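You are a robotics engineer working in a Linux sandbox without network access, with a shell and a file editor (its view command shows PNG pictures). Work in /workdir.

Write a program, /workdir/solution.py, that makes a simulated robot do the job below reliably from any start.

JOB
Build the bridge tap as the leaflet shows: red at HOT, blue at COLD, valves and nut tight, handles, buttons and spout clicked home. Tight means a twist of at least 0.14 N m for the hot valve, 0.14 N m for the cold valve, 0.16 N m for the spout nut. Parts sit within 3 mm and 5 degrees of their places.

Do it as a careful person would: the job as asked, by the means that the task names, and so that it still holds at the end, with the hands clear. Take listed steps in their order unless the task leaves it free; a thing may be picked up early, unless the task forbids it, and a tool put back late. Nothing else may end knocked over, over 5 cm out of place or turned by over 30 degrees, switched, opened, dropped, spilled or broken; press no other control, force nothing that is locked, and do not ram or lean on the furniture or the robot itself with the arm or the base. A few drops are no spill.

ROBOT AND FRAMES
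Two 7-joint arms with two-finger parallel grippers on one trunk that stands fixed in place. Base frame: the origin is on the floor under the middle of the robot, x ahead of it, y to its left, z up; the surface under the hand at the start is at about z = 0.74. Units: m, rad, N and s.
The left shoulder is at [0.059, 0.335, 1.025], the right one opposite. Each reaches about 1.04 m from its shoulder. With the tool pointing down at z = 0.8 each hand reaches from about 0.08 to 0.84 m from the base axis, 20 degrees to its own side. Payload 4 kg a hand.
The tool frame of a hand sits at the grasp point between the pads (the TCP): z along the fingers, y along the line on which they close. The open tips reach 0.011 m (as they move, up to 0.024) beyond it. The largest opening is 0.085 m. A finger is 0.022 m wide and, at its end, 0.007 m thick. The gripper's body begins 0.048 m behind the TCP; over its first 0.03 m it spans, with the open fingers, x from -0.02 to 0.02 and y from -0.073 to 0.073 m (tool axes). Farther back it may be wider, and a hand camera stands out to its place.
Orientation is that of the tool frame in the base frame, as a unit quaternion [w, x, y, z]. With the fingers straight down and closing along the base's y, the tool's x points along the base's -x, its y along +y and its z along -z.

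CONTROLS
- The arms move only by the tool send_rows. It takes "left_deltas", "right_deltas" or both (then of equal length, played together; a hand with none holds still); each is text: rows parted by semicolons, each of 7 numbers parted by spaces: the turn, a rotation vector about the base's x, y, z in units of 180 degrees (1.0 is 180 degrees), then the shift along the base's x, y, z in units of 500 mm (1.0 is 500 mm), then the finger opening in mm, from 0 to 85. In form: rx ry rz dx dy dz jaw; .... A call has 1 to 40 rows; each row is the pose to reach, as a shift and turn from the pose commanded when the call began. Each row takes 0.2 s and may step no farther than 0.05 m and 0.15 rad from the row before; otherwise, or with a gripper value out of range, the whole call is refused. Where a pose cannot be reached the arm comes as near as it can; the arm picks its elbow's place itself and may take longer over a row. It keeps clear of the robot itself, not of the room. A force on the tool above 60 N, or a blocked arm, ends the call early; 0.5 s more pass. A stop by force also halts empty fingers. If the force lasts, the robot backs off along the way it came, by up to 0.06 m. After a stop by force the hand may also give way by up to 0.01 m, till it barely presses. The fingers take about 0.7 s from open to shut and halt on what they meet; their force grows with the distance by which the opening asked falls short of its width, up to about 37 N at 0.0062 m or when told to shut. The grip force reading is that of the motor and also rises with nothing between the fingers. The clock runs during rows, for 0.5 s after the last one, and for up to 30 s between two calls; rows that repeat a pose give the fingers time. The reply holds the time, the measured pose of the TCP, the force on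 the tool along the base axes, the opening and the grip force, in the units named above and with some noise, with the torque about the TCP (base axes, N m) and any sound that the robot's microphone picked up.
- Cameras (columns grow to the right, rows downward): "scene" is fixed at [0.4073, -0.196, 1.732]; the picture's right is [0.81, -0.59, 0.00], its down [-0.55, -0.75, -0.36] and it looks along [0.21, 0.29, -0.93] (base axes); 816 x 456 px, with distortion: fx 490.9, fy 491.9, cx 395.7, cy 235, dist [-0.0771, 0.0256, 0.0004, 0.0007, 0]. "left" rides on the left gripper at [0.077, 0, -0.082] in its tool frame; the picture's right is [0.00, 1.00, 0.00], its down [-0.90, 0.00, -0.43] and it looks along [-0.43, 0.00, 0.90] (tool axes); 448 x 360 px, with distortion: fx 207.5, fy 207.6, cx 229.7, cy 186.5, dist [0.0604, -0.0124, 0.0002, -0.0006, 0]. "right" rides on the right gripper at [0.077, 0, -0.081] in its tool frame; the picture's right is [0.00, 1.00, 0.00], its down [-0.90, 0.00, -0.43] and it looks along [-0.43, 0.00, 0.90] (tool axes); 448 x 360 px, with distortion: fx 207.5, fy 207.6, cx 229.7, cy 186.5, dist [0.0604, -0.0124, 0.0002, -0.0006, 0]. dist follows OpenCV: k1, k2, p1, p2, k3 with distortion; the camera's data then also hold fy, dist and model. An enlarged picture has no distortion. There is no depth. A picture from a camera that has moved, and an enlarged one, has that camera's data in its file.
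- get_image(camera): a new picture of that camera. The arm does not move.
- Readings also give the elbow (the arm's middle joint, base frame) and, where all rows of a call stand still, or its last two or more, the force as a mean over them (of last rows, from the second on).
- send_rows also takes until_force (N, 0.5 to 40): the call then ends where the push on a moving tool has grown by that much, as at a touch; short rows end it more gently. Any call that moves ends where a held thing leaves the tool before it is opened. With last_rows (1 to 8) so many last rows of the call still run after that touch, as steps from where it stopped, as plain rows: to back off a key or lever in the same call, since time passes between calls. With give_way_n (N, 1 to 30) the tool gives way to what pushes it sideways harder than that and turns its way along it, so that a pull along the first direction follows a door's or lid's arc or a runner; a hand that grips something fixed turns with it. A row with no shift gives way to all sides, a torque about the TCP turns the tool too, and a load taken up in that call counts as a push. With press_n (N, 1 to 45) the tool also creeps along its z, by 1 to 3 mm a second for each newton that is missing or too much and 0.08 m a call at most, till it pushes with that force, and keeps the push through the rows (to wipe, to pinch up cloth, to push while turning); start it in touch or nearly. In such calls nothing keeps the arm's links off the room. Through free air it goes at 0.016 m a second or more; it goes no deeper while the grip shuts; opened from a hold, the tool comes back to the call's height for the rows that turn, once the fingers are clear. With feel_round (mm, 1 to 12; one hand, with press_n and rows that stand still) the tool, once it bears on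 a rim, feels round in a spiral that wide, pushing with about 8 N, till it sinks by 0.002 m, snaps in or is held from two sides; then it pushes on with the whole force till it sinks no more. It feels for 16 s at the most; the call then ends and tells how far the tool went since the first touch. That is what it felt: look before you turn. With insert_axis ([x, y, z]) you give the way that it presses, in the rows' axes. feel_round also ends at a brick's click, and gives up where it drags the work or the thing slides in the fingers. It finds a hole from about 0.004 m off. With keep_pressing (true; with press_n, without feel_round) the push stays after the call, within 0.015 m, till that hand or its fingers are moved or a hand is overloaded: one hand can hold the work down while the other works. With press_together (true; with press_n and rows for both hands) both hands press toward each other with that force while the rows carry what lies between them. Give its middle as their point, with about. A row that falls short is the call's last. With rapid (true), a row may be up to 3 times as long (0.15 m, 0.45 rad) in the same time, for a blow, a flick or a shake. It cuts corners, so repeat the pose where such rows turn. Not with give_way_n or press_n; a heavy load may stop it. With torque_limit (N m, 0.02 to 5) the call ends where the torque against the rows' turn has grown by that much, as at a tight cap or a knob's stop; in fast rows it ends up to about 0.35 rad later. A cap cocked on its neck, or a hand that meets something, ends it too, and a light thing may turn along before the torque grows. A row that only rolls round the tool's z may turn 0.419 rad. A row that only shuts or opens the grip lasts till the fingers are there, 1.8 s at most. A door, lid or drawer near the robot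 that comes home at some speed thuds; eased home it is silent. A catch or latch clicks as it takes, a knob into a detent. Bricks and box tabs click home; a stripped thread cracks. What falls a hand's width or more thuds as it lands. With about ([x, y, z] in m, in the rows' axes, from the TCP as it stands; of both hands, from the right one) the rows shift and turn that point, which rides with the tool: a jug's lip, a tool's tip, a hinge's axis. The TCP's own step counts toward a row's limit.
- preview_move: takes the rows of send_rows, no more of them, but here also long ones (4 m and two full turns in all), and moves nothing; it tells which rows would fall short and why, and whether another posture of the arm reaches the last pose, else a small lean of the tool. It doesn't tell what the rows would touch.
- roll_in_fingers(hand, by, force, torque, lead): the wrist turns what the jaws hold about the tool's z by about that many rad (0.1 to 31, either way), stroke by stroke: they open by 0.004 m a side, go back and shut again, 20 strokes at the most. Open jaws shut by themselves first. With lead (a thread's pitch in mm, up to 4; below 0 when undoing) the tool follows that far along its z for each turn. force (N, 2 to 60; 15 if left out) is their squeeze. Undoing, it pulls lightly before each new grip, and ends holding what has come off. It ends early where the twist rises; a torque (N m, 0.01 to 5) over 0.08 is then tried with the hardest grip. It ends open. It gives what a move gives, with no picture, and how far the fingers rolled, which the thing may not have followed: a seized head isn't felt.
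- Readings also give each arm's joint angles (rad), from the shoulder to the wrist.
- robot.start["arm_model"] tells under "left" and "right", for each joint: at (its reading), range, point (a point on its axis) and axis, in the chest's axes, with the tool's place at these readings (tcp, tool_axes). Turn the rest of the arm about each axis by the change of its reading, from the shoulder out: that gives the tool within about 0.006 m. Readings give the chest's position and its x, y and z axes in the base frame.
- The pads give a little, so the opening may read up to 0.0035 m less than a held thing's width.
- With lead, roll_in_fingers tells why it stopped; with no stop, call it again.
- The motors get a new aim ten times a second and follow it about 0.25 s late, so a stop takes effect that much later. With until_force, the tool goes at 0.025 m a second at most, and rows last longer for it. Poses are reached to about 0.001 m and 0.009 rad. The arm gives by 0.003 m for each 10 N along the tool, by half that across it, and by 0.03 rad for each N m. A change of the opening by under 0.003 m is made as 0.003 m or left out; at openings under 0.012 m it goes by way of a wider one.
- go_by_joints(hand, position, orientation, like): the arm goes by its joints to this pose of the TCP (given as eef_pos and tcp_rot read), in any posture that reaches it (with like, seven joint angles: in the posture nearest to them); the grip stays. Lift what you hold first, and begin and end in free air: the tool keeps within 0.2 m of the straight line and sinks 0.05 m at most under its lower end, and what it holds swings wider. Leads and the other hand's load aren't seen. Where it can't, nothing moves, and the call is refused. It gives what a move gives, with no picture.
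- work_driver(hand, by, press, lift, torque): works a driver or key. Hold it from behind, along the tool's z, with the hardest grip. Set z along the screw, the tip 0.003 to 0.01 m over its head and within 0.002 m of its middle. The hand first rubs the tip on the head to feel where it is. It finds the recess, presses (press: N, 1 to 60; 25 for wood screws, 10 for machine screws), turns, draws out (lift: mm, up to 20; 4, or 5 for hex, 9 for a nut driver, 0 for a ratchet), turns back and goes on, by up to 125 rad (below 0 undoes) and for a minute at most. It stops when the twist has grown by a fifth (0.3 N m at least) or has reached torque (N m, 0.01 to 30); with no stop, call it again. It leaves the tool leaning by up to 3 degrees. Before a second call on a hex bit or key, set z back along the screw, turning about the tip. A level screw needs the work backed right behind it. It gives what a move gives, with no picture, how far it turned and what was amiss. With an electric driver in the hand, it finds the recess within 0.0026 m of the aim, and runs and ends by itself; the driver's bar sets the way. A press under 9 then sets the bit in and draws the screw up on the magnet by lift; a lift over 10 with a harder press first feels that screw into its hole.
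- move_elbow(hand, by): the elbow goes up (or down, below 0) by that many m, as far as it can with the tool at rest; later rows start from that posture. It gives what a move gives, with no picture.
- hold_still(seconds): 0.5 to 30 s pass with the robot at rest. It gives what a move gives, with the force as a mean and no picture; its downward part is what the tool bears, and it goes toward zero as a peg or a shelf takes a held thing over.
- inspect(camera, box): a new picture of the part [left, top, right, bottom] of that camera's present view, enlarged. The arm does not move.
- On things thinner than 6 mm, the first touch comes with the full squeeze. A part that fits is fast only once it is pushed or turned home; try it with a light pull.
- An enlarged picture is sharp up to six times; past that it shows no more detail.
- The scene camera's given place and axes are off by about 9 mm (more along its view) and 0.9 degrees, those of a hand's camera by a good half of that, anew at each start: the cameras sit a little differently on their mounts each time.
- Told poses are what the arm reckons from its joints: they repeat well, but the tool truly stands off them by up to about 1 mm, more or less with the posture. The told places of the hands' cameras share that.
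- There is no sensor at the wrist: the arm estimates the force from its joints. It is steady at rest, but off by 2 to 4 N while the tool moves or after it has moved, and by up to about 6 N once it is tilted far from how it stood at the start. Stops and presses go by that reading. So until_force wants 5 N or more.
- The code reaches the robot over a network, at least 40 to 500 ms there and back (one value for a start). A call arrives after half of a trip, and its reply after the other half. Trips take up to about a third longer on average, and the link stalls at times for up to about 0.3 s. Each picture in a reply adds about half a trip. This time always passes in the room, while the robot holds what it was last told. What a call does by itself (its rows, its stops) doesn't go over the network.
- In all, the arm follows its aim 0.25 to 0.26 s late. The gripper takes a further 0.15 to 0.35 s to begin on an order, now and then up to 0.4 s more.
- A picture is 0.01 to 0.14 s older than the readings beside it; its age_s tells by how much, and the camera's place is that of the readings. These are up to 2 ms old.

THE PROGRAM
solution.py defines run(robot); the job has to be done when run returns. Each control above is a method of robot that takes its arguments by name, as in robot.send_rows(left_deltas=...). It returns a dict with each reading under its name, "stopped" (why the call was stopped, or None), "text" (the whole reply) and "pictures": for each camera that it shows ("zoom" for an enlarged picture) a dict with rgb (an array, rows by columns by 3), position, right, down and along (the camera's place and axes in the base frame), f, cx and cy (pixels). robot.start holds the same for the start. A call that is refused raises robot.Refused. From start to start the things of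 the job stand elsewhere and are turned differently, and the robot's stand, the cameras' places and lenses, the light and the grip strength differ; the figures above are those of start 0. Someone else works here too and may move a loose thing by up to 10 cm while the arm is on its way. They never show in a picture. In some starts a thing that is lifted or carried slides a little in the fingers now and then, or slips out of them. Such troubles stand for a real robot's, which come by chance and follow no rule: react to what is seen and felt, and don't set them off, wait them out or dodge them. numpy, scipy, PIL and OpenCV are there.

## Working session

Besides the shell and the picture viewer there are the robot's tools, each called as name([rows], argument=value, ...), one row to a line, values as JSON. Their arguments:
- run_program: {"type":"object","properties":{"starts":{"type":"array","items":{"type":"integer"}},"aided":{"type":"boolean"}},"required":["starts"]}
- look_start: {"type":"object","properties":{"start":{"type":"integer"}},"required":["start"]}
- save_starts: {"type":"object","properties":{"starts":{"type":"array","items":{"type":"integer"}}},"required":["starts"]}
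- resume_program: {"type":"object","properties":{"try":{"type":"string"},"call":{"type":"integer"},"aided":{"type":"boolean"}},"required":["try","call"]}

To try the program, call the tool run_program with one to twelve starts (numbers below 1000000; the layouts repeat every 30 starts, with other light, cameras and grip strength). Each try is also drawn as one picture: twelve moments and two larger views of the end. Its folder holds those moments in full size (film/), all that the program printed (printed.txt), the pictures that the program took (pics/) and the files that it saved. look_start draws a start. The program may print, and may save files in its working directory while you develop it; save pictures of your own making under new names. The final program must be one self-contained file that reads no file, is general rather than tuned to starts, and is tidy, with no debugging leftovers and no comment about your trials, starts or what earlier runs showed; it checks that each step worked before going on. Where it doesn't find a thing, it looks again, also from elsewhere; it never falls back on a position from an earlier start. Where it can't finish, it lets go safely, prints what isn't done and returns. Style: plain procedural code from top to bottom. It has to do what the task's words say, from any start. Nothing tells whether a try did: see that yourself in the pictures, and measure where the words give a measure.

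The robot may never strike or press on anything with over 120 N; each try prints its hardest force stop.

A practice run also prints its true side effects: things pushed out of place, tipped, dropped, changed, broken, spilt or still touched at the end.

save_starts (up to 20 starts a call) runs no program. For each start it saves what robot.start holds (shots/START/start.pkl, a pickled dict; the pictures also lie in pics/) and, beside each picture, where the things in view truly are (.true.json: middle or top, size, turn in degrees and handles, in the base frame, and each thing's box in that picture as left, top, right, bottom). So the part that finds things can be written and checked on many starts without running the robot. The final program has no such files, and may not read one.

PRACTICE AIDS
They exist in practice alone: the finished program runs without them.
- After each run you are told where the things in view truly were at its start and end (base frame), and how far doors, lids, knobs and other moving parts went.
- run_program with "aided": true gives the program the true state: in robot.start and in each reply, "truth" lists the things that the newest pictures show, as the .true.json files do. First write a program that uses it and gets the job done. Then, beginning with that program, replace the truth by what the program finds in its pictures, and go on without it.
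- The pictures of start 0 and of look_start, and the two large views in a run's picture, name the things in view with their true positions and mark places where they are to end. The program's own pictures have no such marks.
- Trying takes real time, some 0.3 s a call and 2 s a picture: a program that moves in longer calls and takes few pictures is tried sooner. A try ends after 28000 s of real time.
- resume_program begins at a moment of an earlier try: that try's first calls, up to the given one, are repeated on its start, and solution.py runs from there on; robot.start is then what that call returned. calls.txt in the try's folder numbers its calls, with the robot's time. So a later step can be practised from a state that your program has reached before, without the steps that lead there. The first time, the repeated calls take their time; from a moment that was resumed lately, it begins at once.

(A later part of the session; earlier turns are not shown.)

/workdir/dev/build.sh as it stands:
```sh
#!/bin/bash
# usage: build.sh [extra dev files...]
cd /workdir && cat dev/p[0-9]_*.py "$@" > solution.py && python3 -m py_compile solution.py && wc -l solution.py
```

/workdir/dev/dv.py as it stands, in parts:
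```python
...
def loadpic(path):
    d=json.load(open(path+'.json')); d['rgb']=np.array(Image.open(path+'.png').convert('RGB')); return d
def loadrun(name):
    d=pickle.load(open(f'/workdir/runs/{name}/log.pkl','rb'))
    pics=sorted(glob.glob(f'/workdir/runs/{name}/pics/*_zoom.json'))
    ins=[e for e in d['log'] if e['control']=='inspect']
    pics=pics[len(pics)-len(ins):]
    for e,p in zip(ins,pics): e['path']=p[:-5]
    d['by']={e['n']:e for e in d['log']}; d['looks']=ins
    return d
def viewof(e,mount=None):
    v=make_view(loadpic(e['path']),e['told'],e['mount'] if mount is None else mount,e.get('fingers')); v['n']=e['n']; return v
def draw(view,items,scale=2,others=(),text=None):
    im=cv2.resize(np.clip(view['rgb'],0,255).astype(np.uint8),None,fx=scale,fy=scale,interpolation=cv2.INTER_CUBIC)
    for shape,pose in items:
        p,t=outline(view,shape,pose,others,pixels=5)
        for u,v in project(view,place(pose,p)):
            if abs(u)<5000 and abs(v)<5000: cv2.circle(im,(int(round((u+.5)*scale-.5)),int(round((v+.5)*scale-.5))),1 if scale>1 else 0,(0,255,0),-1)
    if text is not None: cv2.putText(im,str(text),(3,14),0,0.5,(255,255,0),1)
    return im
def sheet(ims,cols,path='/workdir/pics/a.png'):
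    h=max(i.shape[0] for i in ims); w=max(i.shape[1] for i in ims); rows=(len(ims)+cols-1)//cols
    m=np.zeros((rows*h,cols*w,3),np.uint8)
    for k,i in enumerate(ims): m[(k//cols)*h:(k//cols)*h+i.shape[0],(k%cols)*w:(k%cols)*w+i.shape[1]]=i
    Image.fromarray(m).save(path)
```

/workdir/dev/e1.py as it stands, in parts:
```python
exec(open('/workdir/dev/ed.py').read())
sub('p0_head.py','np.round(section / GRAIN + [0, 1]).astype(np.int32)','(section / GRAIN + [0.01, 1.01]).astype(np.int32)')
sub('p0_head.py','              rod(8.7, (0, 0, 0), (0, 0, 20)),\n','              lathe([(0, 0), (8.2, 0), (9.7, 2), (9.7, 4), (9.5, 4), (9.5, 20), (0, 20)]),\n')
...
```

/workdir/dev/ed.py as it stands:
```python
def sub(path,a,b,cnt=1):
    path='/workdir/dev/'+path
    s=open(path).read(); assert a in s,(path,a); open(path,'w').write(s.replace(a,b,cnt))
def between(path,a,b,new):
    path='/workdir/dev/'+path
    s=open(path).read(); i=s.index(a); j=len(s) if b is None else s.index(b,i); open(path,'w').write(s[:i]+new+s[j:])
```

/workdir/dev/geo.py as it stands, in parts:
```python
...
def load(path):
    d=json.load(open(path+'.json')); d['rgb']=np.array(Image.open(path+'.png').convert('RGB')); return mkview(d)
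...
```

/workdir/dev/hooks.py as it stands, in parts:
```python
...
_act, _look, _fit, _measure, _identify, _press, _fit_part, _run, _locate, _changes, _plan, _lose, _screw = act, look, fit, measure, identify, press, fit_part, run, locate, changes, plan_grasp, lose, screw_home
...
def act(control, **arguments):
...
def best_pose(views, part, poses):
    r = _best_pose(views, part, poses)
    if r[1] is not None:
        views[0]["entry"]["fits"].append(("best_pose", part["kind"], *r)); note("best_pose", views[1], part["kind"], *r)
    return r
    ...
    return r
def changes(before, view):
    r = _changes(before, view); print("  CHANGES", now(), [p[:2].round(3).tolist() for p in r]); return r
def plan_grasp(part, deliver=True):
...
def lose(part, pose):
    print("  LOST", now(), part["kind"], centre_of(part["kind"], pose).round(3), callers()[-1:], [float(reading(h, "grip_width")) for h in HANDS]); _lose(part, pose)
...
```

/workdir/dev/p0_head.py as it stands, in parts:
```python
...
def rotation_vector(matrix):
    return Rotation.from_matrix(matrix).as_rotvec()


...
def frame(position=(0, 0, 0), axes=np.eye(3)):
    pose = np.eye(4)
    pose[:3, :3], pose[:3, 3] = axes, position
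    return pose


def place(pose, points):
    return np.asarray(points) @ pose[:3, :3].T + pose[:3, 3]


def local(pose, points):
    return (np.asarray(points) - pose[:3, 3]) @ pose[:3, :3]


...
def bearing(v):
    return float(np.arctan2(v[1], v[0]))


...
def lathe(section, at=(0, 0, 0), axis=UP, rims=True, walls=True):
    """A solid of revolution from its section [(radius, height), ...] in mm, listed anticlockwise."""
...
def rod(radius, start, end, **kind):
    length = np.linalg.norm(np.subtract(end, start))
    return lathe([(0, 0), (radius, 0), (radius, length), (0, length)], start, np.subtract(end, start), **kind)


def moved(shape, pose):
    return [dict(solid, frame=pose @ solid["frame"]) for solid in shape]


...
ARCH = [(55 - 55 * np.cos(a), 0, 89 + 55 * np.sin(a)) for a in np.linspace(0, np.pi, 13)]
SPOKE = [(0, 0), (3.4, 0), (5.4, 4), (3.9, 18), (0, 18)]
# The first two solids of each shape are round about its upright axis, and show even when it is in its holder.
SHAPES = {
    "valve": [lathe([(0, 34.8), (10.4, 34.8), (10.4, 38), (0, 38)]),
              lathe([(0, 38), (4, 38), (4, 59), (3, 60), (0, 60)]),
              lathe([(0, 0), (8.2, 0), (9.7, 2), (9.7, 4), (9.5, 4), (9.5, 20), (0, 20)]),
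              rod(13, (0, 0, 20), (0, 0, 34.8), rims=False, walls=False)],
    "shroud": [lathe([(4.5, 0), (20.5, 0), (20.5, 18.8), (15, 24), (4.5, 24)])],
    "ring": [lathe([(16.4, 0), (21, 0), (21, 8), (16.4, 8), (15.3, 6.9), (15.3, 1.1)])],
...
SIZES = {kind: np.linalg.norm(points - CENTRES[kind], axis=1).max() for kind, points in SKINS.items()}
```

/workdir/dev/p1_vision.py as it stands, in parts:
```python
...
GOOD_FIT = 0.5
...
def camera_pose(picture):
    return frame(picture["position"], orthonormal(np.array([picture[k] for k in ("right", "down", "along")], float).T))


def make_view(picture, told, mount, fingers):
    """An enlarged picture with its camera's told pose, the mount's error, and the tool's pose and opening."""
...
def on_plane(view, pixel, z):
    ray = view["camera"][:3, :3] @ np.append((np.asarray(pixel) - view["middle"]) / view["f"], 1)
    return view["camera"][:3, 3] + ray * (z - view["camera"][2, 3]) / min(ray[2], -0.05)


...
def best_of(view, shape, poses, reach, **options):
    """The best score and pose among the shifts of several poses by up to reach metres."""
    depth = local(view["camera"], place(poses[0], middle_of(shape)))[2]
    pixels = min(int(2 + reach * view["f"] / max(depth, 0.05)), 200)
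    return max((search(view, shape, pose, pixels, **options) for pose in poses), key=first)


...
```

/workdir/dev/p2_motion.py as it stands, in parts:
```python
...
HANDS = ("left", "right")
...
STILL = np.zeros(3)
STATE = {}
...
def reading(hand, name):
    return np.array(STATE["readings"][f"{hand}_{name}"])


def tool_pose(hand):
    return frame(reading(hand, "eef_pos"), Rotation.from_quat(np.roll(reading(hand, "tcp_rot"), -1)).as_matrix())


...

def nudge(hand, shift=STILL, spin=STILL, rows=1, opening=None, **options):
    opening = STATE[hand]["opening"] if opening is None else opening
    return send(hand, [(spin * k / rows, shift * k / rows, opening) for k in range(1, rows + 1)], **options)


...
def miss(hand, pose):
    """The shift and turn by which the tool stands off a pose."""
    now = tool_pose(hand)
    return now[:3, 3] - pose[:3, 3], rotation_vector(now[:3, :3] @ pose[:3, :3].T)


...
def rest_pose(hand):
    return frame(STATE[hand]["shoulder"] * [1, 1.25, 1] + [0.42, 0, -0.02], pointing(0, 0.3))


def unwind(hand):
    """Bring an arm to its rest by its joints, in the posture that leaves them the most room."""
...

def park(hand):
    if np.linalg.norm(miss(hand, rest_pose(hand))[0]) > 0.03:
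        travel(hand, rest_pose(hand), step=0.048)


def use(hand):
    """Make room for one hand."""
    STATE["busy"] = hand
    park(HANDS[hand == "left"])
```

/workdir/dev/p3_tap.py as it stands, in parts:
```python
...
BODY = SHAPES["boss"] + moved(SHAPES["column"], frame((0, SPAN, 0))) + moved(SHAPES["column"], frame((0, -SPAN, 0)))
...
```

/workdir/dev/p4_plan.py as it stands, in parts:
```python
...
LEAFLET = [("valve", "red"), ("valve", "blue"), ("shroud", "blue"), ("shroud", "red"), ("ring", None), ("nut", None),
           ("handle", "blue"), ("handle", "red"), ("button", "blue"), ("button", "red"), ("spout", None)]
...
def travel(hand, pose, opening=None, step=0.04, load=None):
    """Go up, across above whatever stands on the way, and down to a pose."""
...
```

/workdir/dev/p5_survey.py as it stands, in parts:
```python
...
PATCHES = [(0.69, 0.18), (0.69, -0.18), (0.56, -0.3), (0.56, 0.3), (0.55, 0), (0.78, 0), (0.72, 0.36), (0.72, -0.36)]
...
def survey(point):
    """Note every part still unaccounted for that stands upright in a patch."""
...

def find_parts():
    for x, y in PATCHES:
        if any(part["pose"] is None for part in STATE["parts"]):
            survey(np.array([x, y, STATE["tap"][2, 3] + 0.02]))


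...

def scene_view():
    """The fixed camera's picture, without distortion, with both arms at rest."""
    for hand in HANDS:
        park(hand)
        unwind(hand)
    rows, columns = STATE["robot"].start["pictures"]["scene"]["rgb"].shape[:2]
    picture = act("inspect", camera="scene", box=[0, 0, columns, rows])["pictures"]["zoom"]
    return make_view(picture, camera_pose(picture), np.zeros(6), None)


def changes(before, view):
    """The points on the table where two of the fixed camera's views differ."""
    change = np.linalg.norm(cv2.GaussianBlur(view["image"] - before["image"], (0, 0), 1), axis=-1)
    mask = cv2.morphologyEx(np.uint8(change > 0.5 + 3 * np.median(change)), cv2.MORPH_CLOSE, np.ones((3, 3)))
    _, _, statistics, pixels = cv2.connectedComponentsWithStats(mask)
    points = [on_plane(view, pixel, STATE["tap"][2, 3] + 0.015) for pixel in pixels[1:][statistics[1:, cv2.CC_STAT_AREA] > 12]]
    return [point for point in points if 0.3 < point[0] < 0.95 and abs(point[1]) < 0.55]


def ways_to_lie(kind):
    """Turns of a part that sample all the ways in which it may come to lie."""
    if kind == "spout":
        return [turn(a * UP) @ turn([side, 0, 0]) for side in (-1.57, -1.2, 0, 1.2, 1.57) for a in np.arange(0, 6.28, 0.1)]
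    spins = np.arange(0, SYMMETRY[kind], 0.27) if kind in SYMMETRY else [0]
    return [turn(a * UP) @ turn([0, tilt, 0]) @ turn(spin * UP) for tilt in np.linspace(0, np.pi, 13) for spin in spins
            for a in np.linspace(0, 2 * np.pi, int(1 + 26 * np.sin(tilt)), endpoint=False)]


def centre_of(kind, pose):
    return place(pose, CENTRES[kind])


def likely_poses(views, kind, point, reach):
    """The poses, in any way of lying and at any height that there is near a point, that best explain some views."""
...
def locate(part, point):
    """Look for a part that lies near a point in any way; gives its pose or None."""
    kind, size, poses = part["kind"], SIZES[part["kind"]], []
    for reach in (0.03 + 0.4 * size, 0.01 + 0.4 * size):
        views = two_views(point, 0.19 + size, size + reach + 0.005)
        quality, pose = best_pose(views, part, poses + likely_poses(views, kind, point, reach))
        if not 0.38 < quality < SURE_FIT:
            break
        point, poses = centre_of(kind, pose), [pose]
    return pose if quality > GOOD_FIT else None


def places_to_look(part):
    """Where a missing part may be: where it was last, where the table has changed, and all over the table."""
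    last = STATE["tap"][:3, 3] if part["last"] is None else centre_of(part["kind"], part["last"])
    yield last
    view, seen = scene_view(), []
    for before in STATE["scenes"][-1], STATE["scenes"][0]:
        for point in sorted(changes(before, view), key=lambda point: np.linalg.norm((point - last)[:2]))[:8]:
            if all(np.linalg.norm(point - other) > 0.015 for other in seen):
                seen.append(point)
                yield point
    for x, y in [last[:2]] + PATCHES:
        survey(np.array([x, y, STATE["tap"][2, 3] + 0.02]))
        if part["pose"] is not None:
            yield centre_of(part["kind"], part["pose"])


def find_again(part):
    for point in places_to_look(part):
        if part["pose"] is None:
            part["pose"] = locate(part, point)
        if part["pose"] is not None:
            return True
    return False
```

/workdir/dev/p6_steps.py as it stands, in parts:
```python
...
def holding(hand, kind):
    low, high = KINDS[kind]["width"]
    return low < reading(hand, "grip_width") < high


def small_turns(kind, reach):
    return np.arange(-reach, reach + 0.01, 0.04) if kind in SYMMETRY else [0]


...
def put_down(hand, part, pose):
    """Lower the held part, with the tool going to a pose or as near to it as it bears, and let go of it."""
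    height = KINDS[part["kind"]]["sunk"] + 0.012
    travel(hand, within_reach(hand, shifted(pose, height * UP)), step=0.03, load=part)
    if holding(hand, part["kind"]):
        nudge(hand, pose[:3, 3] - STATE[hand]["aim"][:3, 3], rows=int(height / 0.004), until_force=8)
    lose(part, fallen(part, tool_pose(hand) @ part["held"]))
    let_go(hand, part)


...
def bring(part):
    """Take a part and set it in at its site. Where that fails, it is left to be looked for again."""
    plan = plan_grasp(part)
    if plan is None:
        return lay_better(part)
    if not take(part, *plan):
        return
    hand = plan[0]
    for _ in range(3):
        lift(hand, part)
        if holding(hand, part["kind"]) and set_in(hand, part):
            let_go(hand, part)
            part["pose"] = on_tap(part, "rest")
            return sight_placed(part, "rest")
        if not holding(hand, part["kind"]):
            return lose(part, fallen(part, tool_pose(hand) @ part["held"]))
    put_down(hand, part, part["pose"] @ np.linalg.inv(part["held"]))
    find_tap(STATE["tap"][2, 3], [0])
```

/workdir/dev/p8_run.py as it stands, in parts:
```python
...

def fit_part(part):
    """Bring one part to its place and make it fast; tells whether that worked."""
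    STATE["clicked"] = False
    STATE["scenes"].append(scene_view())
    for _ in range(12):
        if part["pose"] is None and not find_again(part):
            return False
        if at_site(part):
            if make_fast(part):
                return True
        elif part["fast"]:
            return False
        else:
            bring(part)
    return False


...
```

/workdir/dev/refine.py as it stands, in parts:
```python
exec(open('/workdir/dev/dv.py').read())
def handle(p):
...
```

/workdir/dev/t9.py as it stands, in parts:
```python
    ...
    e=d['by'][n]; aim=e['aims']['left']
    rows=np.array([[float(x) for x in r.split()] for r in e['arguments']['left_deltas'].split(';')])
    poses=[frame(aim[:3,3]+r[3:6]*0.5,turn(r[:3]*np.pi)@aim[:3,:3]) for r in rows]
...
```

```bash
cd /workdir; python3 - <<'EOF'
exec(open('dev/ed.py').read())
sub('p0_head.py','lathe([(0, 0), (8.2, 0), (9.7, 2), (9.7, 4), (9.5, 4), (9.5, 20), (0, 20)])','lathe([(0, 0), (7.8, 0), (9.7, 2.1), (9.9, 5.4), (10, 19.4), (0, 19.4)])')
sub('p0_head.py','rod(13, (0, 0, 20), (0, 0, 34.8)','rod(13, (0, 0, 19.4), (0, 0, 34.8)')
sub('p0_head.py','lathe([(4.5, 0), (20.5, 0), (20.5, 18.8), (15, 24), (4.5, 24)])','lathe([(16, 0), (20.5, 0), (20.5, 18.8), (15, 24), (4.5, 24), (4.5, 18), (14.4, 18.9), (14.4, 1.4)])')
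sub('p0_head.py','(5.4, 4), (3.9, 18), (0, 18)]','(5.4, 4), (3.5, 18.5), (0, 18.5)]')
EOF
python3 dev/reg.py 017_start8 017_start9 018_start13 | grep -E "valve|shroud|handle"
python3 - <<'EOF'
import pickle,glob,numpy as np
np.set_printoptions(suppress=True,precision=2,linewidth=200)
for s in range(0,30,3):
    try: d=pickle.load(open(f'/workdir/shots/{s}/start.pkl','rb'))
    except Exception as e: print(s,e); continue
    p=d['pictures']['scene']; print(s,np.array(p['position']),np.array(p['along']),np.array(p['right']),p['f'],p['rgb'].shape)
EOF
```

```text
close_look     handle       n= 4 old q 0.81 (min 0.78) new 0.76 (min 0.72) moved max 0.02 pts min 414
close_look     shroud       n=18 old q 0.82 (min 0.74) new 0.85 (min 0.80) moved max 1.75 pts min 303
close_look     valve        n= 8 old q 0.75 (min 0.71) new 0.74 (min 0.67) moved max 0.22 pts min 136
find_turn      handle       n= 6 old q 0.78 (min 0.76) new 0.73 (min 0.68) moved max 0.02 pts min 448
identify       handle       n= 6 old q 0.80 (min 0.71) new 0.81 (min 0.74) moved max 0.04 pts min 251
identify       shroud       n= 6 old q 0.93 (min 0.92) new 0.92 (min 0.91) moved max 0.01 pts min 281
identify       valve        n= 6 old q 0.84 (min 0.76) new 0.85 (min 0.81) moved max 0.04 pts min 143
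sight_held     handle       n= 8 old q 0.83 (min 0.77) new 0.81 (min 0.73) moved max 0.04 pts min 423
sight_held     shroud       n=10 old q 0.92 (min 0.90) new 0.88 (min 0.85) moved max 0.05 pts min 335
sight_held     valve        n=14 old q 0.82 (min 0.78) new 0.78 (min 0.73) moved max 0.47 pts min 226
sight_placed   handle       n= 8 old q 0.74 (min 0.63) new 0.69 (min 0.59) moved max 0.04 pts min 411
sight_placed   shroud       n= 5 old q 0.92 (min 0.90) new 0.91 (min 0.90) moved max 0.02 pts min 241
sight_placed   valve        n=12 old q 0.89 (min 0.83) new 0.90 (min 0.81) moved max 0.06 pts min 123
sight_site     for handle   n= 4 old q 0.73 (min 0.67) new 0.76 (min 0.68) moved max 0.03 pts min 240
sight_site     for shroud   n= 5 old q 0.82 (min 0.69) new 0.83 (min 0.74) moved max 0.07 pts min 216
sight_site     for valve    n= 7 old q 0.58 (min 0.46) new 0.58 (min 0.48) moved max 0.05 pts min 57
0 [ 0.41 -0.2   1.73] [ 0.21  0.29 -0.93] [ 0.81 -0.59  0.  ] 490.9 (456, 816, 3)
3 [0.51 0.22 1.76] [ 0.16 -0.15 -0.98] [-0.69 -0.72  0.  ] 456.8 (456, 816, 3)
6 [0.37 0.2  1.73] [ 0.24 -0.16 -0.96] [-0.54 -0.84  0.  ] 421.8 (456, 816, 3)
9 [ 0.49 -0.23  1.73] [ 0.15  0.3  -0.94] [ 0.89 -0.46  0.  ] 475.9 (456, 816, 3)
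12 [ 0.47 -0.05  1.76] [ 0.17  0.15 -0.97] [ 0.66 -0.75  0.  ] 537.2 (456, 816, 3)
15 [ 0.37 -0.2   1.73] [ 0.24  0.3  -0.92] [ 0.78 -0.62  0.  ] 501.5 (456, 816, 3)
18 [0.4  0.06 1.73] [ 0.23 -0.03 -0.97] [-0.11 -0.99  0.  ] 474.1 (456, 816, 3)
21 [0.41 0.06 1.72] [ 0.25  0.02 -0.97] [ 0.09 -1.    0.  ] 499.5 (456, 816, 3)
24 [0.44 0.07 1.74] [ 0.18 -0.02 -0.98] [-0.11 -0.99  0.  ] 471.8 (456, 816, 3)
27 [ 0.44 -0.2   1.73] [ 0.18  0.29 -0.94] [ 0.84 -0.54  0.  ] 480.6 (456, 816, 3)
```

```bash
cd /workdir; python3 - <<'EOF'
exec(open('dev/ed.py').read())
between('p5_survey.py','def scene_view():','def ways_to_lie','''def scene_view():
    """The fixed camera's picture, without distortion, with both arms at rest."""
    for hand in HANDS:
        park(hand)
        unwind(hand)
    rows, columns = STATE["robot"].start["pictures"]["scene"]["rgb"].shape[:2]
    picture = act("inspect", camera="scene", box=[0, 0, columns, rows])["pictures"]["zoom"]
    return make_view(picture, STATE["scene error"] @ camera_pose(picture), np.zeros(6), (tool_pose("left"), 0.085))


def calibrate_scene():
    """Find how the fixed camera really sits, by the body and the parts where the hands have seen them."""
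    view, things = scene_view(), [(BODY, STATE["tap"])]
    things += [(SHAPES[part["kind"]][:2], part["pose"]) for part in STATE["parts"] if part["pose"] is not None]
    shape = [solid for solids, pose in things for solid in moved(solids, pose)]
    quality, pose = fit_hard([view], shape, best_of(view, shape, [frame()], 0.07)[1], [0.02] * 6)
    if quality > 0.3:
        STATE["scene error"] = np.linalg.inv(pose)


def changes(before, view, size):
    """The points of the table where two of the fixed camera's views differ by a thing of some size."""
    height = STATE["tap"][2, 3] + 0.012
    blur = 0.4 * size * view["f"] / (view["camera"][2, 3] - height)
    change = np.linalg.norm(cv2.GaussianBlur(view["image"] - before["image"], (0, 0), 1), axis=-1)
    change = cv2.GaussianBlur(np.clip(change - 3 * np.median(change), 0, 1.5), (0, 0), blur)
    peaks = np.argwhere((change == cv2.dilate(change, np.ones((7, 7)))) & (change > 0.1))
    points = [on_plane(view, pixel[::-1], height) for pixel in peaks]
    return [point for point in points if 0.3 < point[0] < 0.95 and abs(point[1]) < 0.5]


''')
sub('p8_run.py','''    for hand in HANDS:
        STATE[hand] = describe''','''    STATE["scene error"] = frame()
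    for hand in HANDS:
        STATE[hand] = describe''')
EOF
cat > dev/t11.py <<'EOF'
exec(open('/workdir/dev/dv.py').read())
ims=[]
for name in sys.argv[1:]:
    d=loadrun(name); st=pickle.load(open(f'/workdir/runs/{name}/state_0.pkl','rb')); STATE.update(st); STATE['scene error']=frame()
    sc=[e for e in d['looks'] if e['arguments']['camera']=='scene']
    def sv(e):
        p=loadpic(e['path']); return make_view(p,STATE['scene error']@camera_pose(p),np.zeros(6),(frame((0.4,0.5,1.1)),0.085))
    scene_view=lambda: sv(sc[1])
    t=time.time(); _fh=fit_hard
    def spy(*a,**k):
        r=_fh(*a,**k); print(name,'q %.2f'%r[0]); return r
    fit_hard=spy; calibrate_scene(); fit_hard=_fh
    E=STATE['scene error']; print('  shift at tap',place(np.linalg.inv(E),STATE['tap'][:3,3])-STATE['tap'][:3,3],rotation_vector(E[:3,:3]),'%.1fs'%(time.time()-t))
    v=sv(sc[1]); ims.append(draw(v,[(BODY,STATE['tap'])]+[(SHAPES[p['kind']],p['pose']) for p in STATE['parts']],1))
    ref=None
    for e in sc[1:]:
        if 'fit_part' in e['tag'] and 'find_again' not in e['tag']: ref=e; k=sum(1 for x in sc if x['n']<=e['n'] and 'fit_part' in x['tag'] and 'find_again' not in x['tag'])-1; continue
        kind=LEAFLET[k][0]
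        pts=changes(sv(ref),sv(e),SIZES[kind])
        T=[(t['name'],np.array(t['centre'])) for t in e['truth']]
        def near(p):
            n,c=min(T,key=lambda t:np.linalg.norm(t[1][:2]-p[:2])); return '%s %s %.0fmm'%(p[:2].round(3),n,np.linalg.norm(c[:2]-p[:2])*1e3)
        print('  #',e['n'],kind,[near(p) for p in pts])
sheet(ims,2)
EOF
python3 dev/t11.py 018_start11 018_start13 018_start14 018_start15
```

```text
018_start11 q 0.79
  shift at tap [-0.0043 -0.0096  0.0063] [ 0.0083 -0.0004 -0.0067] 0.6s
  # 86 valve ['[0.663 0.178] hot valve 39mm', '[0.635 0.143] hot valve 5mm', '[0.452 0.44 ] valve shroud 222mm', '[0.449 0.479] valve shroud 255mm']
018_start13 q 0.75
  shift at tap [ 0.0056 -0.0005 -0.0122] [-0.0026  0.0033  0.003 ] 0.3s
  # 150 valve ['[0.618 0.08 ] hot valve 47mm', '[0.597 0.181] valve shroud 89mm', '[ 0.576 -0.059] cold valve 5mm', '[0.506 0.235] valve shroud 96mm', '[0.462 0.475] valve shroud 245mm']Traceback (most recent call last):
  File "/workdir/dev/t11.py", line 23, in <module>
    print('  #',e['n'],kind,[near(p) for p in pts])
                             ~~~~^^^
  File "/workdir/dev/t11.py", line 22, in near
    n,c=min(T,key=lambda t:np.linalg.norm(t[1][:2]-p[:2])); return '%s %s %.0fmm'%(p[:2].round(3),n,np.linalg.norm(c[:2]-p[:2])*1e3)
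        ~~~^^^^^^^^^^^^^^^^^^^^^^^^^^^^^^^^^^^^^^^^^^^^^^^
ValueError: min() iterable argument is empty
```

```bash
cd /workdir; sed -i "s/T=\[(t\['name'\],np.array(t\['centre'\])) for t in e\['truth'\]\]/T=[(t['name'],np.array(t['centre'])) for t in e['truth'] or []] or [('?',np.zeros(3))]/" dev/t11.py; python3 dev/t11.py 018_start11 018_start13 018_start14 018_start15
```

```text
018_start11 q 0.79
  shift at tap [-0.0043 -0.0096  0.0063] [ 0.0083 -0.0004 -0.0067] 0.6s
  # 86 valve ['[0.663 0.178] hot valve 39mm', '[0.635 0.143] hot valve 5mm', '[0.452 0.44 ] valve shroud 222mm', '[0.449 0.479] valve shroud 255mm']
018_start13 q 0.75
  shift at tap [ 0.0056 -0.0005 -0.0122] [-0.0026  0.0033  0.003 ] 0.2s
  # 150 valve ['[0.618 0.08 ] hot valve 47mm', '[0.597 0.181] valve shroud 89mm', '[ 0.576 -0.059] cold valve 5mm', '[0.506 0.235] valve shroud 96mm', '[0.462 0.475] valve shroud 245mm']
  # 248 shroud ['[0.675 0.242] ? 717mm', '[0.672 0.265] ? 722mm', '[0.505 0.226] ? 554mm', '[ 0.484 -0.076] ? 490mm', '[ 0.472 -0.039] ? 474mm', '[0.48  0.496] ? 690mm']
  # 300 shroud ['[0.504 0.247] valve shroud 156mm', '[0.452 0.468] valve shroud 314mm']
018_start14 q 0.80
  shift at tap [ 0.0018 -0.0127 -0.0008] [-0.0023 -0.0032  0.0168] 0.6s
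  # 134 valve ['[0.664 0.176] hot valve 45mm', '[0.673 0.137] hot valve 7mm']
018_start15 q 0.77
  shift at tap [ 0.0138 -0.0038  0.0046] [0.0031 0.0029 0.0022] 0.2s
  # 96 valve ['[0.664 0.184] cold button 51mm', '[0.601 0.136] hot valve 3mm']
  # 130 valve ['[0.664 0.184] cold button 51mm', '[0.601 0.136] hot valve 3mm']
```

View /workdir/pics/a.png

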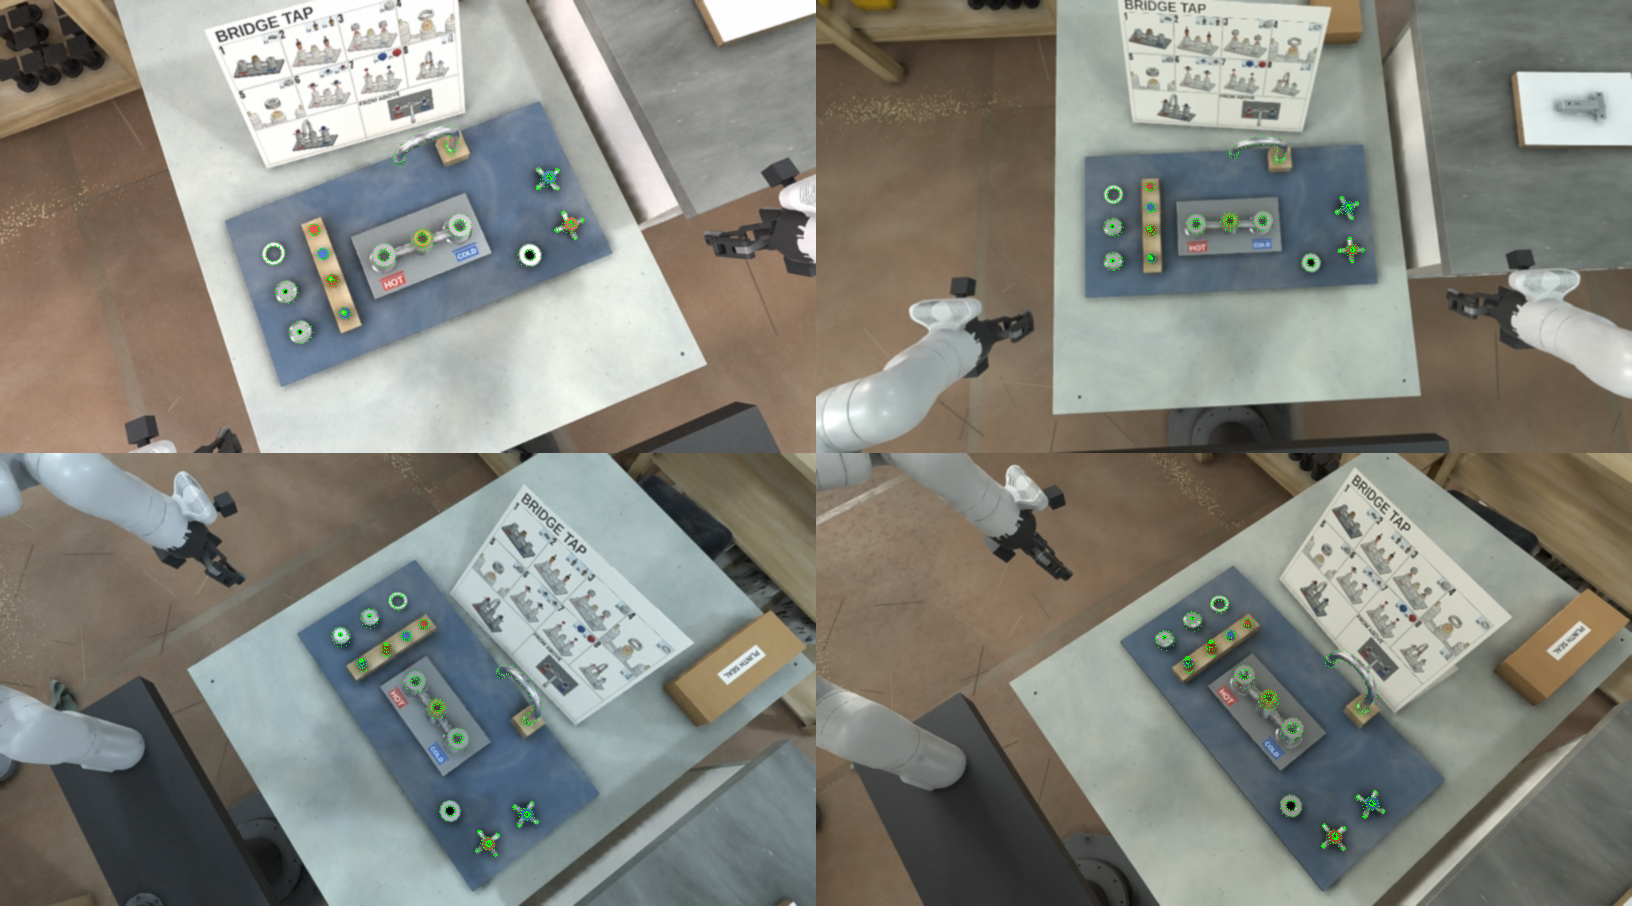

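```bash
cd /workdir; cat > dev/t12.py <<'EOF'
exec(open('/workdir/dev/dv.py').read())
def say(pose):
    return "none" if pose is None else "%s tilt %.0f>%.0f" % ((pose[:3, 3] * 1e3).round(0), np.degrees(np.arccos(np.clip(pose[2, 2], -1, 1))), np.degrees(bearing(pose[:3, 2])))
NAMES = {"shroud": "valve shroud", "ring": "bearing ring", "nut": "spout nut", "spout": "swivel spout"}
for name in sys.argv[1:]:
    d=loadrun(name); STATE.update(d['state'])
    es=[e for e in d['looks'] if 'two_views' in e['tag']]
    for a,b in zip(es[::2],es[1::2]):
        vs=[viewof(a),viewof(b)]
        STATE['tap']=a['tap']; STATE['parts']=[dict(p) for p in a['parts']]; part=next(p for p in STATE['parts'] if not p['fitted']); kind=part['kind']
        t=time.time(); point=b['point']
        poses=likely_poses(vs,kind,point,0.03+0.4*SIZES[kind])
        q,pose=best_pose(vs,part,poses)
        T=[t for t in (a['truth'] or [])+(b['truth'] or []) if t['name']==NAMES.get(kind) or t['name'].endswith(kind)]
        tr=min(T,key=lambda t:np.linalg.norm(np.array(t['centre'][:2])-point[:2])) if T else None
        print(name,a['n'],kind,'q %.2f'%q,say(pose),'| old %.2f'%(b['fits'][0][2] if b['fits'] else 0), tr and 'aim off %.0f err %.0f tilt %s'%(np.linalg.norm(np.array(tr['centre'][:2])-point[:2])*1e3,-1 if pose is None else np.linalg.norm(np.array(tr['centre'])-centre_of(kind,pose))*1e3,tr['tilt']),'%.0fs'%(time.time()-t),flush=True)
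EOF
(python3 dev/t12.py 018_start11 018_start13 > /tmp/o1 &  python3 dev/t12.py 018_start14 018_start15 > /tmp/o2; wait); cat /tmp/o1 /tmp/o2
```

```text
018_start11 76 valve q 0.49 [665. 156. 778.] tilt 98>-91 | old 0.66 aim off 52 err 34 tilt 50 7s
018_start11 80 valve q 0.85 [638. 124. 757.] tilt 49>90 | old 0.49 aim off 34 err 1 tilt 50 7s
018_start11 88 valve q 0.41 [681. 157. 765.] tilt 102>-95 | old 0.57 aim off 61 err 49 tilt 50 7s
018_start11 92 valve q 0.76 [638. 124. 757.] tilt 50>90 | old 0.45 aim off 43 err 1 tilt 50 6s
018_start11 96 valve q 0.90 [638. 125. 757.] tilt 50>89 | old 0.88 aim off 5 err 1 tilt 50 5s
018_start11 125 valve q 0.90 [664.  75. 800.] tilt 1>-2 | old 0.91 aim off 1 err 1 tilt 0 6s
018_start11 137 valve q 0.87 [664.  75. 800.] tilt 0>-59 | old 0.86 aim off 1 err 1 tilt 0 6s
018_start11 149 valve q 0.75 [664.  76. 799.] tilt 2>-40 | old 0.74 aim off 1 err 1 tilt 0 6s
018_start11 161 valve q 0.88 [665.  75. 800.] tilt 0>-50 | old 0.88 aim off 1 err 0 tilt 0 6s
018_start11 173 valve q 0.93 [664.  75. 800.] tilt 0>-17 | old 0.91 aim off 1 err 1 tilt 0 6s
018_start11 185 valve q 0.90 [665.  75. 800.] tilt 0>-23 | old 0.89 aim off 1 err 1 tilt 0 6s
018_start11 197 valve q 0.91 [665.  75. 800.] tilt 0>-19 | old 0.87 aim off 1 err 0 tilt 0 6s
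018_start11 209 valve q 0.92 [665.  75. 799.] tilt 0>-41 | old 0.90 aim off 1 err 1 tilt 0 6s
018_start11 221 valve q 0.77 [664.  75. 800.] tilt 1>35 | old 0.76 aim off 1 err 1 tilt 0 6s
018_start13 75 valve q 0.82 [626. 103. 763.] tilt 1>-30 | old 0.77 aim off 5 err 1 tilt 0 6s
018_start13 132 valve q 0.45 [632. -63. 775.] tilt 111>-180 | old 0.56 aim off 49 err 30 tilt 110 8s
018_start13 136 valve q 0.38 [610. -84. 780.] tilt 97>-2 | old 0.55 aim off 44 err 72 tilt 110 9s
018_start13 140 valve q 0.77 [603. -47. 775.] tilt 110>-164 | old 0.48 aim off 52 err 1 tilt 110 7s
018_start13 144 valve q 0.33 [610. -87. 772.] tilt 16>4 | old 0.47 aim off 59 err 65 tilt 110 9s
018_start13 152 valve q 0.35 [ 615. -120.  756.] tilt 91>89 | old 0.42 aim off 68 err 54 tilt 110 8s
018_start13 156 valve q 0.31 [623. -91. 756.] tilt 27>85 | old 0.32 aim off 65 err 56 tilt 110 10s
018_start13 160 valve q 0.77 [603. -47. 775.] tilt 110>-164 | old 0.65 aim off 8 err 1 tilt 110 6s
018_start13 164 valve q 0.69 [603. -47. 775.] tilt 110>-165 | old 0.54 aim off 1 err 1 tilt 110 8s
018_start13 238 shroud q 0.52 [603. -74. 773.] tilt 103>0 | old 0.48 None 12s
018_start13 242 shroud q 0.43 [616. -41. 844.] tilt 101>0 | old 0.41 None 11s
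018_start13 250 shroud q 0.89 [471. -41. 765.] tilt 180>-63 | old 0.86 None 3s
018_start13 265 shroud q 0.88 [653. 307. 752.] tilt 0>71 | old 0.90 aim off 39 err 74 tilt 180 5s
018_start13 294 shroud q 0.34 [618. 219. 815.] tilt 106>96 | old 0.34 aim off 75 err 65 tilt 180 8s
018_start13 302 shroud q 0.34 [442. 471. 786.] tilt 90>127 | old 0.37 aim off 327 err 335 tilt 180 6s
018_start13 306 shroud q 0.36 [383. 504. 789.] tilt 90>153 | old 0.36 aim off 412 err 400 tilt 180 6s
018_start13 311 shroud q 0.39 [ 480. -514.  786.] tilt 82>90 | old 0.37 aim off 500 err 466 tilt 0 6s
018_start13 316 shroud q 0.46 [631. 206. 797.] tilt 104>90 | old 0.48 aim off 65 err 45 tilt 180 7s
018_start13 320 shroud q 0.82 [660. 233. 776.] tilt 180>15 | old 0.40 aim off 39 err 1 tilt 180 6s
018_start13 324 shroud q 0.86 [660. 233. 775.] tilt 180>-2 | old 0.84 aim off 18 err 0 tilt 180 6s
018_start13 338 shroud q 0.53 [611. 233. 754.] tilt 9>16 | old 0.78 aim off 40 err 4 tilt 180 8s
018_start13 352 shroud q 0.78 [609. 239. 775.] tilt 180>-112 | old 0.78 aim off 40 err 1 tilt 180 6s
018_start13 366 shroud q 0.53 [613. 232. 754.] tilt 9>26 | old 0.78 aim off 41 err 4 tilt 180 8s
018_start13 380 shroud q 0.76 [617. 234. 775.] tilt 180>-51 | old 0.73 aim off 40 err 0 tilt 180 6s
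018_start13 394 shroud q 0.80 [616. 234. 775.] tilt 180>-66 | old 0.77 aim off 41 err 1 tilt 180 6s
018_start13 408 shroud q 0.68 [611. 235. 775.] tilt 180>-51 | old 0.66 aim off 42 err 1 tilt 180 8s
018_start13 412 shroud q 0.80 [611. 236. 776.] tilt 180>147 | old 0.81 aim off 0 err 1 tilt 180 8s
018_start13 426 shroud q 0.78 [613. 238. 775.] tilt 180>-31 | old 0.75 aim off 40 err 1 tilt 180 7s
018_start13 440 shroud q 0.78 [615. 237. 775.] tilt 180>-60 | old 0.76 aim off 38 err 0 tilt 180 7s
018_start13 454 shroud q 0.83 [614. 236. 776.] tilt 180>-67 | old 0.82 aim off 39 err 1 tilt 180 7s
018_start13 468 shroud q 0.52 [618. 231. 754.] tilt 9>43 | old 0.64 aim off 38 err 4 tilt 180 8s
018_start13 472 shroud q 0.73 [620. 234. 775.] tilt 180>133 | old 0.72 aim off 0 err 1 tilt 180 6s
018_start14 124 valve q 0.42 [664.  58. 750.] tilt 77>174 | old 0.53 aim off 64 err 85 tilt 84 7s
018_start14 128 valve q 0.37 [657. 157. 787.] tilt 95>-91 | old 0.48 aim off 58 err 31 tilt 84 8s
018_start14 136 valve q 0.86 [652. 145. 762.] tilt 84>-26 | old 0.61 aim off 7 err 2 tilt 84 5s
018_start14 140 valve q 0.81 [652. 145. 762.] tilt 84>-26 | old 0.58 aim off 19 err 2 tilt 84 5s
018_start14 146 valve q 0.84 [652. 145. 762.] tilt 84>-26 | old 0.70 aim off 27 err 2 tilt 84 4s
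018_start14 150 valve q 0.79 [652. 145. 762.] tilt 84>-26 | old 0.66 aim off 2 err 2 tilt 84 5s
018_start14 154 valve q 0.86 [652. 145. 762.] tilt 84>-26 | old 0.60 aim off 2 err 2 tilt 84 5s
018_start14 158 valve q 0.72 [652. 145. 763.] tilt 84>-26 | old 0.53 aim off 28 err 2 tilt 84 6s
018_start14 164 valve q 0.71 [653. 146. 760.] tilt 84>-26 | old 0.69 aim off 27 err 1 tilt 84 6s
018_start14 168 valve q 0.80 [652. 145. 762.] tilt 84>-26 | old 0.71 aim off 1 err 2 tilt 84 6s
018_start14 172 valve q 0.77 [652. 144. 761.] tilt 84>-26 | old 0.57 aim off 2 err 2 tilt 84 5s
018_start14 176 valve q 0.82 [652. 145. 761.] tilt 84>-26 | old 0.71 aim off 19 err 2 tilt 84 4s
018_start14 180 valve q 0.80 [652. 144. 762.] tilt 84>-26 | old 0.59 aim off 2 err 2 tilt 84 5s
018_start14 184 valve q 0.77 [652. 145. 761.] tilt 83>-26 | old 0.58 aim off 25 err 2 tilt 84 5s
018_start14 188 valve q 0.84 [652. 145. 761.] tilt 84>-26 | old 0.61 aim off 1 err 1 tilt 84 5s
018_start14 192 valve q 0.68 [652. 145. 761.] tilt 84>-27 | old 0.52 aim off 25 err 1 tilt 84 6s
018_start14 196 valve q 0.84 [652. 145. 761.] tilt 84>-26 | old 0.56 aim off 4 err 2 tilt 84 5s
018_start14 200 valve q 0.81 [652. 145. 762.] tilt 84>-26 | old 0.63 aim off 26 err 2 tilt 84 5s
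018_start14 204 valve q 0.87 [652. 145. 761.] tilt 84>-26 | old 0.59 aim off 1 err 1 tilt 84 5s
018_start14 208 valve q 0.80 [652. 145. 761.] tilt 84>-26 | old 0.58 aim off 20 err 2 tilt 84 6s
018_start14 216 valve q 0.85 [652. 144. 761.] tilt 84>-26 | old 0.59 aim off 19 err 2 tilt 84 7s
018_start14 220 valve q 0.80 [652. 145. 761.] tilt 84>-26 | old 0.66 aim off 27 err 1 tilt 84 5s
018_start14 224 valve q 0.76 [652. 144. 761.] tilt 84>-26 | old 0.60 aim off 1 err 2 tilt 84 6s
018_start14 228 valve q 0.78 [653. 144. 761.] tilt 83>-26 | old 0.65 aim off 20 err 2 tilt 84 6s
018_start15 76 valve q 0.67 [625. 152. 760.] tilt 84>-141 | old 0.63 aim off 44 err 2 tilt 83 8s
018_start15 80 valve q 0.41 [664. 157. 782.] tilt 91>-90 | old 0.54 aim off 52 err 65 tilt 83 8s
018_start15 86 valve q 0.45 [660. 120. 783.] tilt 79>90 | old 0.63 aim off 59 err 66 tilt 83 8s
018_start15 90 valve q 0.30 [665. 160. 775.] tilt 92>-91 | old 0.41 aim off 60 err 64 tilt 83 7s
018_start15 98 valve q 0.50 [624. 153. 764.] tilt 96>-137 | old 0.57 aim off 41 err 4 tilt 83 8s
018_start15 102 valve q 0.25 [659. 125. 749.] tilt 77>85 | old 0.40 aim off 65 err 64 tilt 83 5s
018_start15 106 valve q 0.19 [495. 508. 773.] tilt 9>-1 | old 0.21 aim off 376 err 343 tilt 0 3s
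018_start15 110 valve q 0.64 [625. 151. 761.] tilt 79>-141 | old 0.54 aim off 17 err 2 tilt 83 7s
018_start15 114 valve q 0.39 [663.  89. 746.] tilt 74>-180 | old 0.51 aim off 53 err 56 tilt 83 8s
018_start15 120 valve q 0.40 [656. 118. 784.] tilt 82>93 | old 0.61 aim off 57 err 60 tilt 83 7s
018_start15 124 valve q 0.40 [671.  91. 775.] tilt 74>179 | old 0.37 aim off 65 err 62 tilt 83 7s
018_start15 132 valve q 0.48 [625. 153. 760.] tilt 69>-138 | old 0.60 aim off 42 err 6 tilt 83 7s
018_start15 136 valve q 0.28 [656. 161. 765.] tilt 95>-88 | old 0.42 aim off 61 err 57 tilt 83 5s
018_start15 140 valve q 0.74 [624. 151. 761.] tilt 84>-141 | old 0.60 aim off 17 err 1 tilt 83 5s
018_start15 144 valve q 0.33 [648. 158. 781.] tilt 90>-76 | old 0.43 aim off 54 err 57 tilt 83 7s
018_start15 148 valve q 0.39 [718. 177. 827.] tilt 169>152 | old 0.39 aim off 83 err 119 tilt 0 6s
018_start15 152 valve q 0.31 [662. 122. 758.] tilt 88>90 | old 0.45 aim off 68 err 64 tilt 83 5s
018_start15 156 valve q 0.21 [504. 517. 816.] tilt 177>-115 | old 0.25 aim off 376 err 348 tilt 0 3s
```

```bash
cd /workdir; python3 - <<'EOF'
exec(open('/workdir/dev/dv.py').read())
d=loadrun('018_start11')
for n in range(97,128):
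    e=d['by'][n]; r=e['reply']
    if e['control']!='inspect': print(n,e['tag'][-3:],e['control'],np.array(r.get('left_joint angles')),np.array(r.get('left_eef_pos')),r.get('stopped'))
# posture range in nominal runs
for name in ('017_start8','017_start9'):
    d=loadrun(name)
    for h in HANDS:
        J=np.array([e['reply'][h+'_joint angles'] for e in d['log'][3:] if h+'_joint angles' in e['reply']])
        print(name,h,J.min(0),J.max(0))
EOF
```

```text
97 ['go', 'go', 'send'] send_rows [ 0.213  0.695 -0.152  1.372  0.122  0.984 -0.077] [0.6087 0.1597 0.8945] None
99 ['go', 'go', 'send'] send_rows [ 0.449  0.937  0.333  1.075 -0.267  1.22  -1.744] [0.6411 0.152  0.8397] None
101 ['go', 'go', 'send'] send_rows [ 0.445  0.991  0.321  1.108 -0.278  1.141 -1.724] [0.64   0.1531 0.7965] None
102 ['close_on', 'nudge', 'send'] send_rows [ 0.447  0.988  0.323  1.112 -0.276  1.138 -1.724] [0.6399 0.1532 0.7976] None
103 ['go', 'go', 'send'] send_rows [ 0.447  0.951  0.33   1.087 -0.267  1.199 -1.731] [0.6397 0.1533 0.8271] None
104 ['go', 'go', 'send'] send_rows [ 0.763  0.693  0.654  2.162  0.726 -0.744 -0.735] [0.6144 0.1025 0.8849] None
107 ['go', 'go', 'send'] send_rows [ 0.691  0.768  0.572  2.011  0.77  -0.702 -0.836] [0.6548 0.0813 0.8686] None
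109 ['go', 'go', 'send'] send_rows [ 0.689  0.782  0.572  2.011  0.756 -0.712 -0.826] [0.6549 0.0815 0.863 ] None
110 ['press', 'nudge', 'send'] send_rows [ 0.684  0.827  0.569  2.021  0.698 -0.766 -0.784] [0.6549 0.0816 0.8478] None
111 ['unload', 'nudge', 'send'] send_rows [ 0.684  0.824  0.567  2.019  0.703 -0.759 -0.787] [0.6549 0.0815 0.8478] None
112 ['let_go', 'nudge', 'send'] send_rows [ 0.684  0.824  0.565  2.021  0.702 -0.759 -0.784] [0.6549 0.0816 0.8478] None
113 ['go', 'go', 'send'] send_rows [ 0.679  0.73   0.576  2.119  0.738 -0.761 -0.756] [0.626  0.0994 0.87  ] None
114 ['go', 'go', 'send'] send_rows [ 0.834  0.841  0.887  1.288  2.435 -1.169 -2.667] [0.622  0.093  0.9077] None
116 ['go', 'go', 'send'] send_rows [ 0.939  1.347  1.859  1.154  1.653 -1.819 -3.06 ] [0.633  0.0875 0.9059] None
117 ['go', 'go', 'send'] send_rows [ 0.939  1.347  1.859  1.154  1.655 -1.819 -3.06 ] [0.633  0.0874 0.9061] None
118 ['go', 'go', 'send'] send_rows [ 0.939  1.347  1.859  1.154  1.655 -1.819 -3.06 ] [0.633  0.0874 0.906 ] None
119 ['go', 'go', 'send'] send_rows [ 0.939  1.347  1.859  1.154  1.655 -1.819 -3.06 ] [0.633  0.0875 0.906 ] None
120 ['go', 'go', 'send'] send_rows [ 0.986  1.3    1.775  1.309  1.686 -1.724 -2.372] [0.6212 0.0926 0.9002] None
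122 ['go', 'go', 'send'] send_rows [ 1.401  1.536  1.915  1.831  1.494 -1.326 -2.782] [0.589  0.0668 0.8723] None
124 ['go', 'go', 'send'] send_rows [ 1.541  1.59   1.976  2.107  1.328 -1.258 -2.546] [0.554  0.0746 0.8982] None
126 ['go', 'go', 'send'] send_rows [ 0.913  1.192  1.719  1.093  1.794 -1.789 -2.499] [0.6317 0.0891 0.9526] None
017_start8 left [-0.803 -0.075 -0.948  0.41  -0.869 -0.251 -1.969] [1.623 1.227 1.229 2.527 1.307 1.703 1.766]
017_start8 right [-0.696  0.136 -1.573  0.396 -0.86  -0.433 -2.737] [1.531 1.381 1.433 2.529 1.963 1.765 1.92 ]
017_start9 left [-0.538  0.129 -1.005  0.431 -0.848  0.265 -1.96 ] [0.77  1.232 0.963 1.929 0.909 1.693 1.726]
017_start9 right [-0.843  0.141 -0.995  0.38  -0.86  -0.073 -1.876] [0.723 1.248 0.981 2.072 0.901 1.73  2.117]
```

```bash
cd /workdir; python3 - <<'EOF'
exec(open('dev/ed.py').read())
between('p2_motion.py','def park(hand):',None,'''def park(hand):
    if np.linalg.norm(miss(hand, rest_pose(hand))[0]) > 0.03:
        travel(hand, rest_pose(hand), opening=0.085, step=0.048)


def use(hand):
    """Make room for one hand, and put its wrist the right way round."""
    STATE["busy"] = hand
    park(HANDS[hand == "left"])
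    roll, bend = reading(hand, "joint angles")[4:6]
    if abs(roll) > 1.4 or bend < 0.1:
        park(hand)
        unwind(hand)
''')
sub('p2_motion.py','''    opening = STATE[hand]["opening"] if opening is None else opening
    return send''','''    opening = STATE[hand]["opening"] if opening is None else opening
    rows = max(rows, int(np.linalg.norm(shift) / 0.04) + 1)
    return send''')
sub('p2_motion.py','def nudge(hand, shift=STILL, spin=STILL, rows=1','def nudge(hand, shift=STILL, rows=1')
sub('p2_motion.py','[(spin * k / rows, shift * k / rows, opening)','[(STILL, shift * k / rows, opening)')
between('p5_survey.py','def places_to_look(part):','def find_again','''def places_to_look(part):
    """Where a missing part may be: where the table has just changed, where it was last, and all over the table."""
    last = STATE["tap"][:3, 3] if part["last"] is None else centre_of(part["kind"], part["last"])
    view, ranked = scene_view(), [(0.5, last)]
    for age, before in ((0, STATE["scenes"][-1]), (0.6, STATE["scenes"][0])):
        for point in changes(before, view, SIZES[part["kind"]]):
            emptied = any(np.linalg.norm((point - home)[:2]) < 0.014 for home in STATE["homes"])
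            built_on = age > 0 and np.all(np.abs(local(STATE["tap"], point)[:2]) < (0.05, 0.12))
            ranked.append((age + np.linalg.norm((point - last)[:2]) + (emptied or built_on), point))
    seen = []
    for _, point in sorted(ranked, key=first)[:16]:
        if all(np.linalg.norm((point - other)[:2]) > 0.015 for other in seen):
            seen.append(point)
            yield point
    for x, y in [last[:2]] + PATCHES:
        survey(np.array([x, y, STATE["tap"][2, 3] + 0.02]))
        if part["pose"] is not None:
            yield centre_of(part["kind"], part["pose"])


''')
sub('p5_survey.py','    return pose if quality > GOOD_FIT else None\n\n\ndef places','    return pose if quality > 0.58 else None\n\n\ndef places')
sub('p8_run.py','''    find_parts()
''','''    find_parts()
    calibrate_scene()
''')
sub('p6_steps.py','''    put_down(hand, part, part["pose"] @ np.linalg.inv(part["held"]))
    find_tap''','''    part["missed"].append(part["pose"] @ plan[1])
    put_down(hand, part, part["pose"] @ np.linalg.inv(part["held"]))
    find_tap''')
sub('hooks.py','''def changes(before, view):
    r = _changes(before, view);''','''def changes(before, view, size):
    r = _changes(before, view, size);''')
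EOF
grep -n "spin=" dev/p*.py; dev/build.sh dev/hooks.py
```

```text
1670 solution.py
```

```bash
cd /workdir; python3 - <<'EOF'
exec(open('dev/ed.py').read())
sub('p6_steps.py','''def small_turns(''','''def empty(hand):
    return reading(hand, "grip_width") < 0.003


def small_turns(''')
sub('p6_steps.py','''    if holding(hand, part["kind"]):
        nudge(hand, pose''','''    if not empty(hand):
        nudge(hand, pose''')
sub('p6_steps.py','''        if not holding(hand, part["kind"]):
            return lose(part, fallen''','''        if empty(hand):
            return lose(part, fallen''')
EOF
dev/build.sh dev/hooks.py
```

```text
1674 solution.py
```

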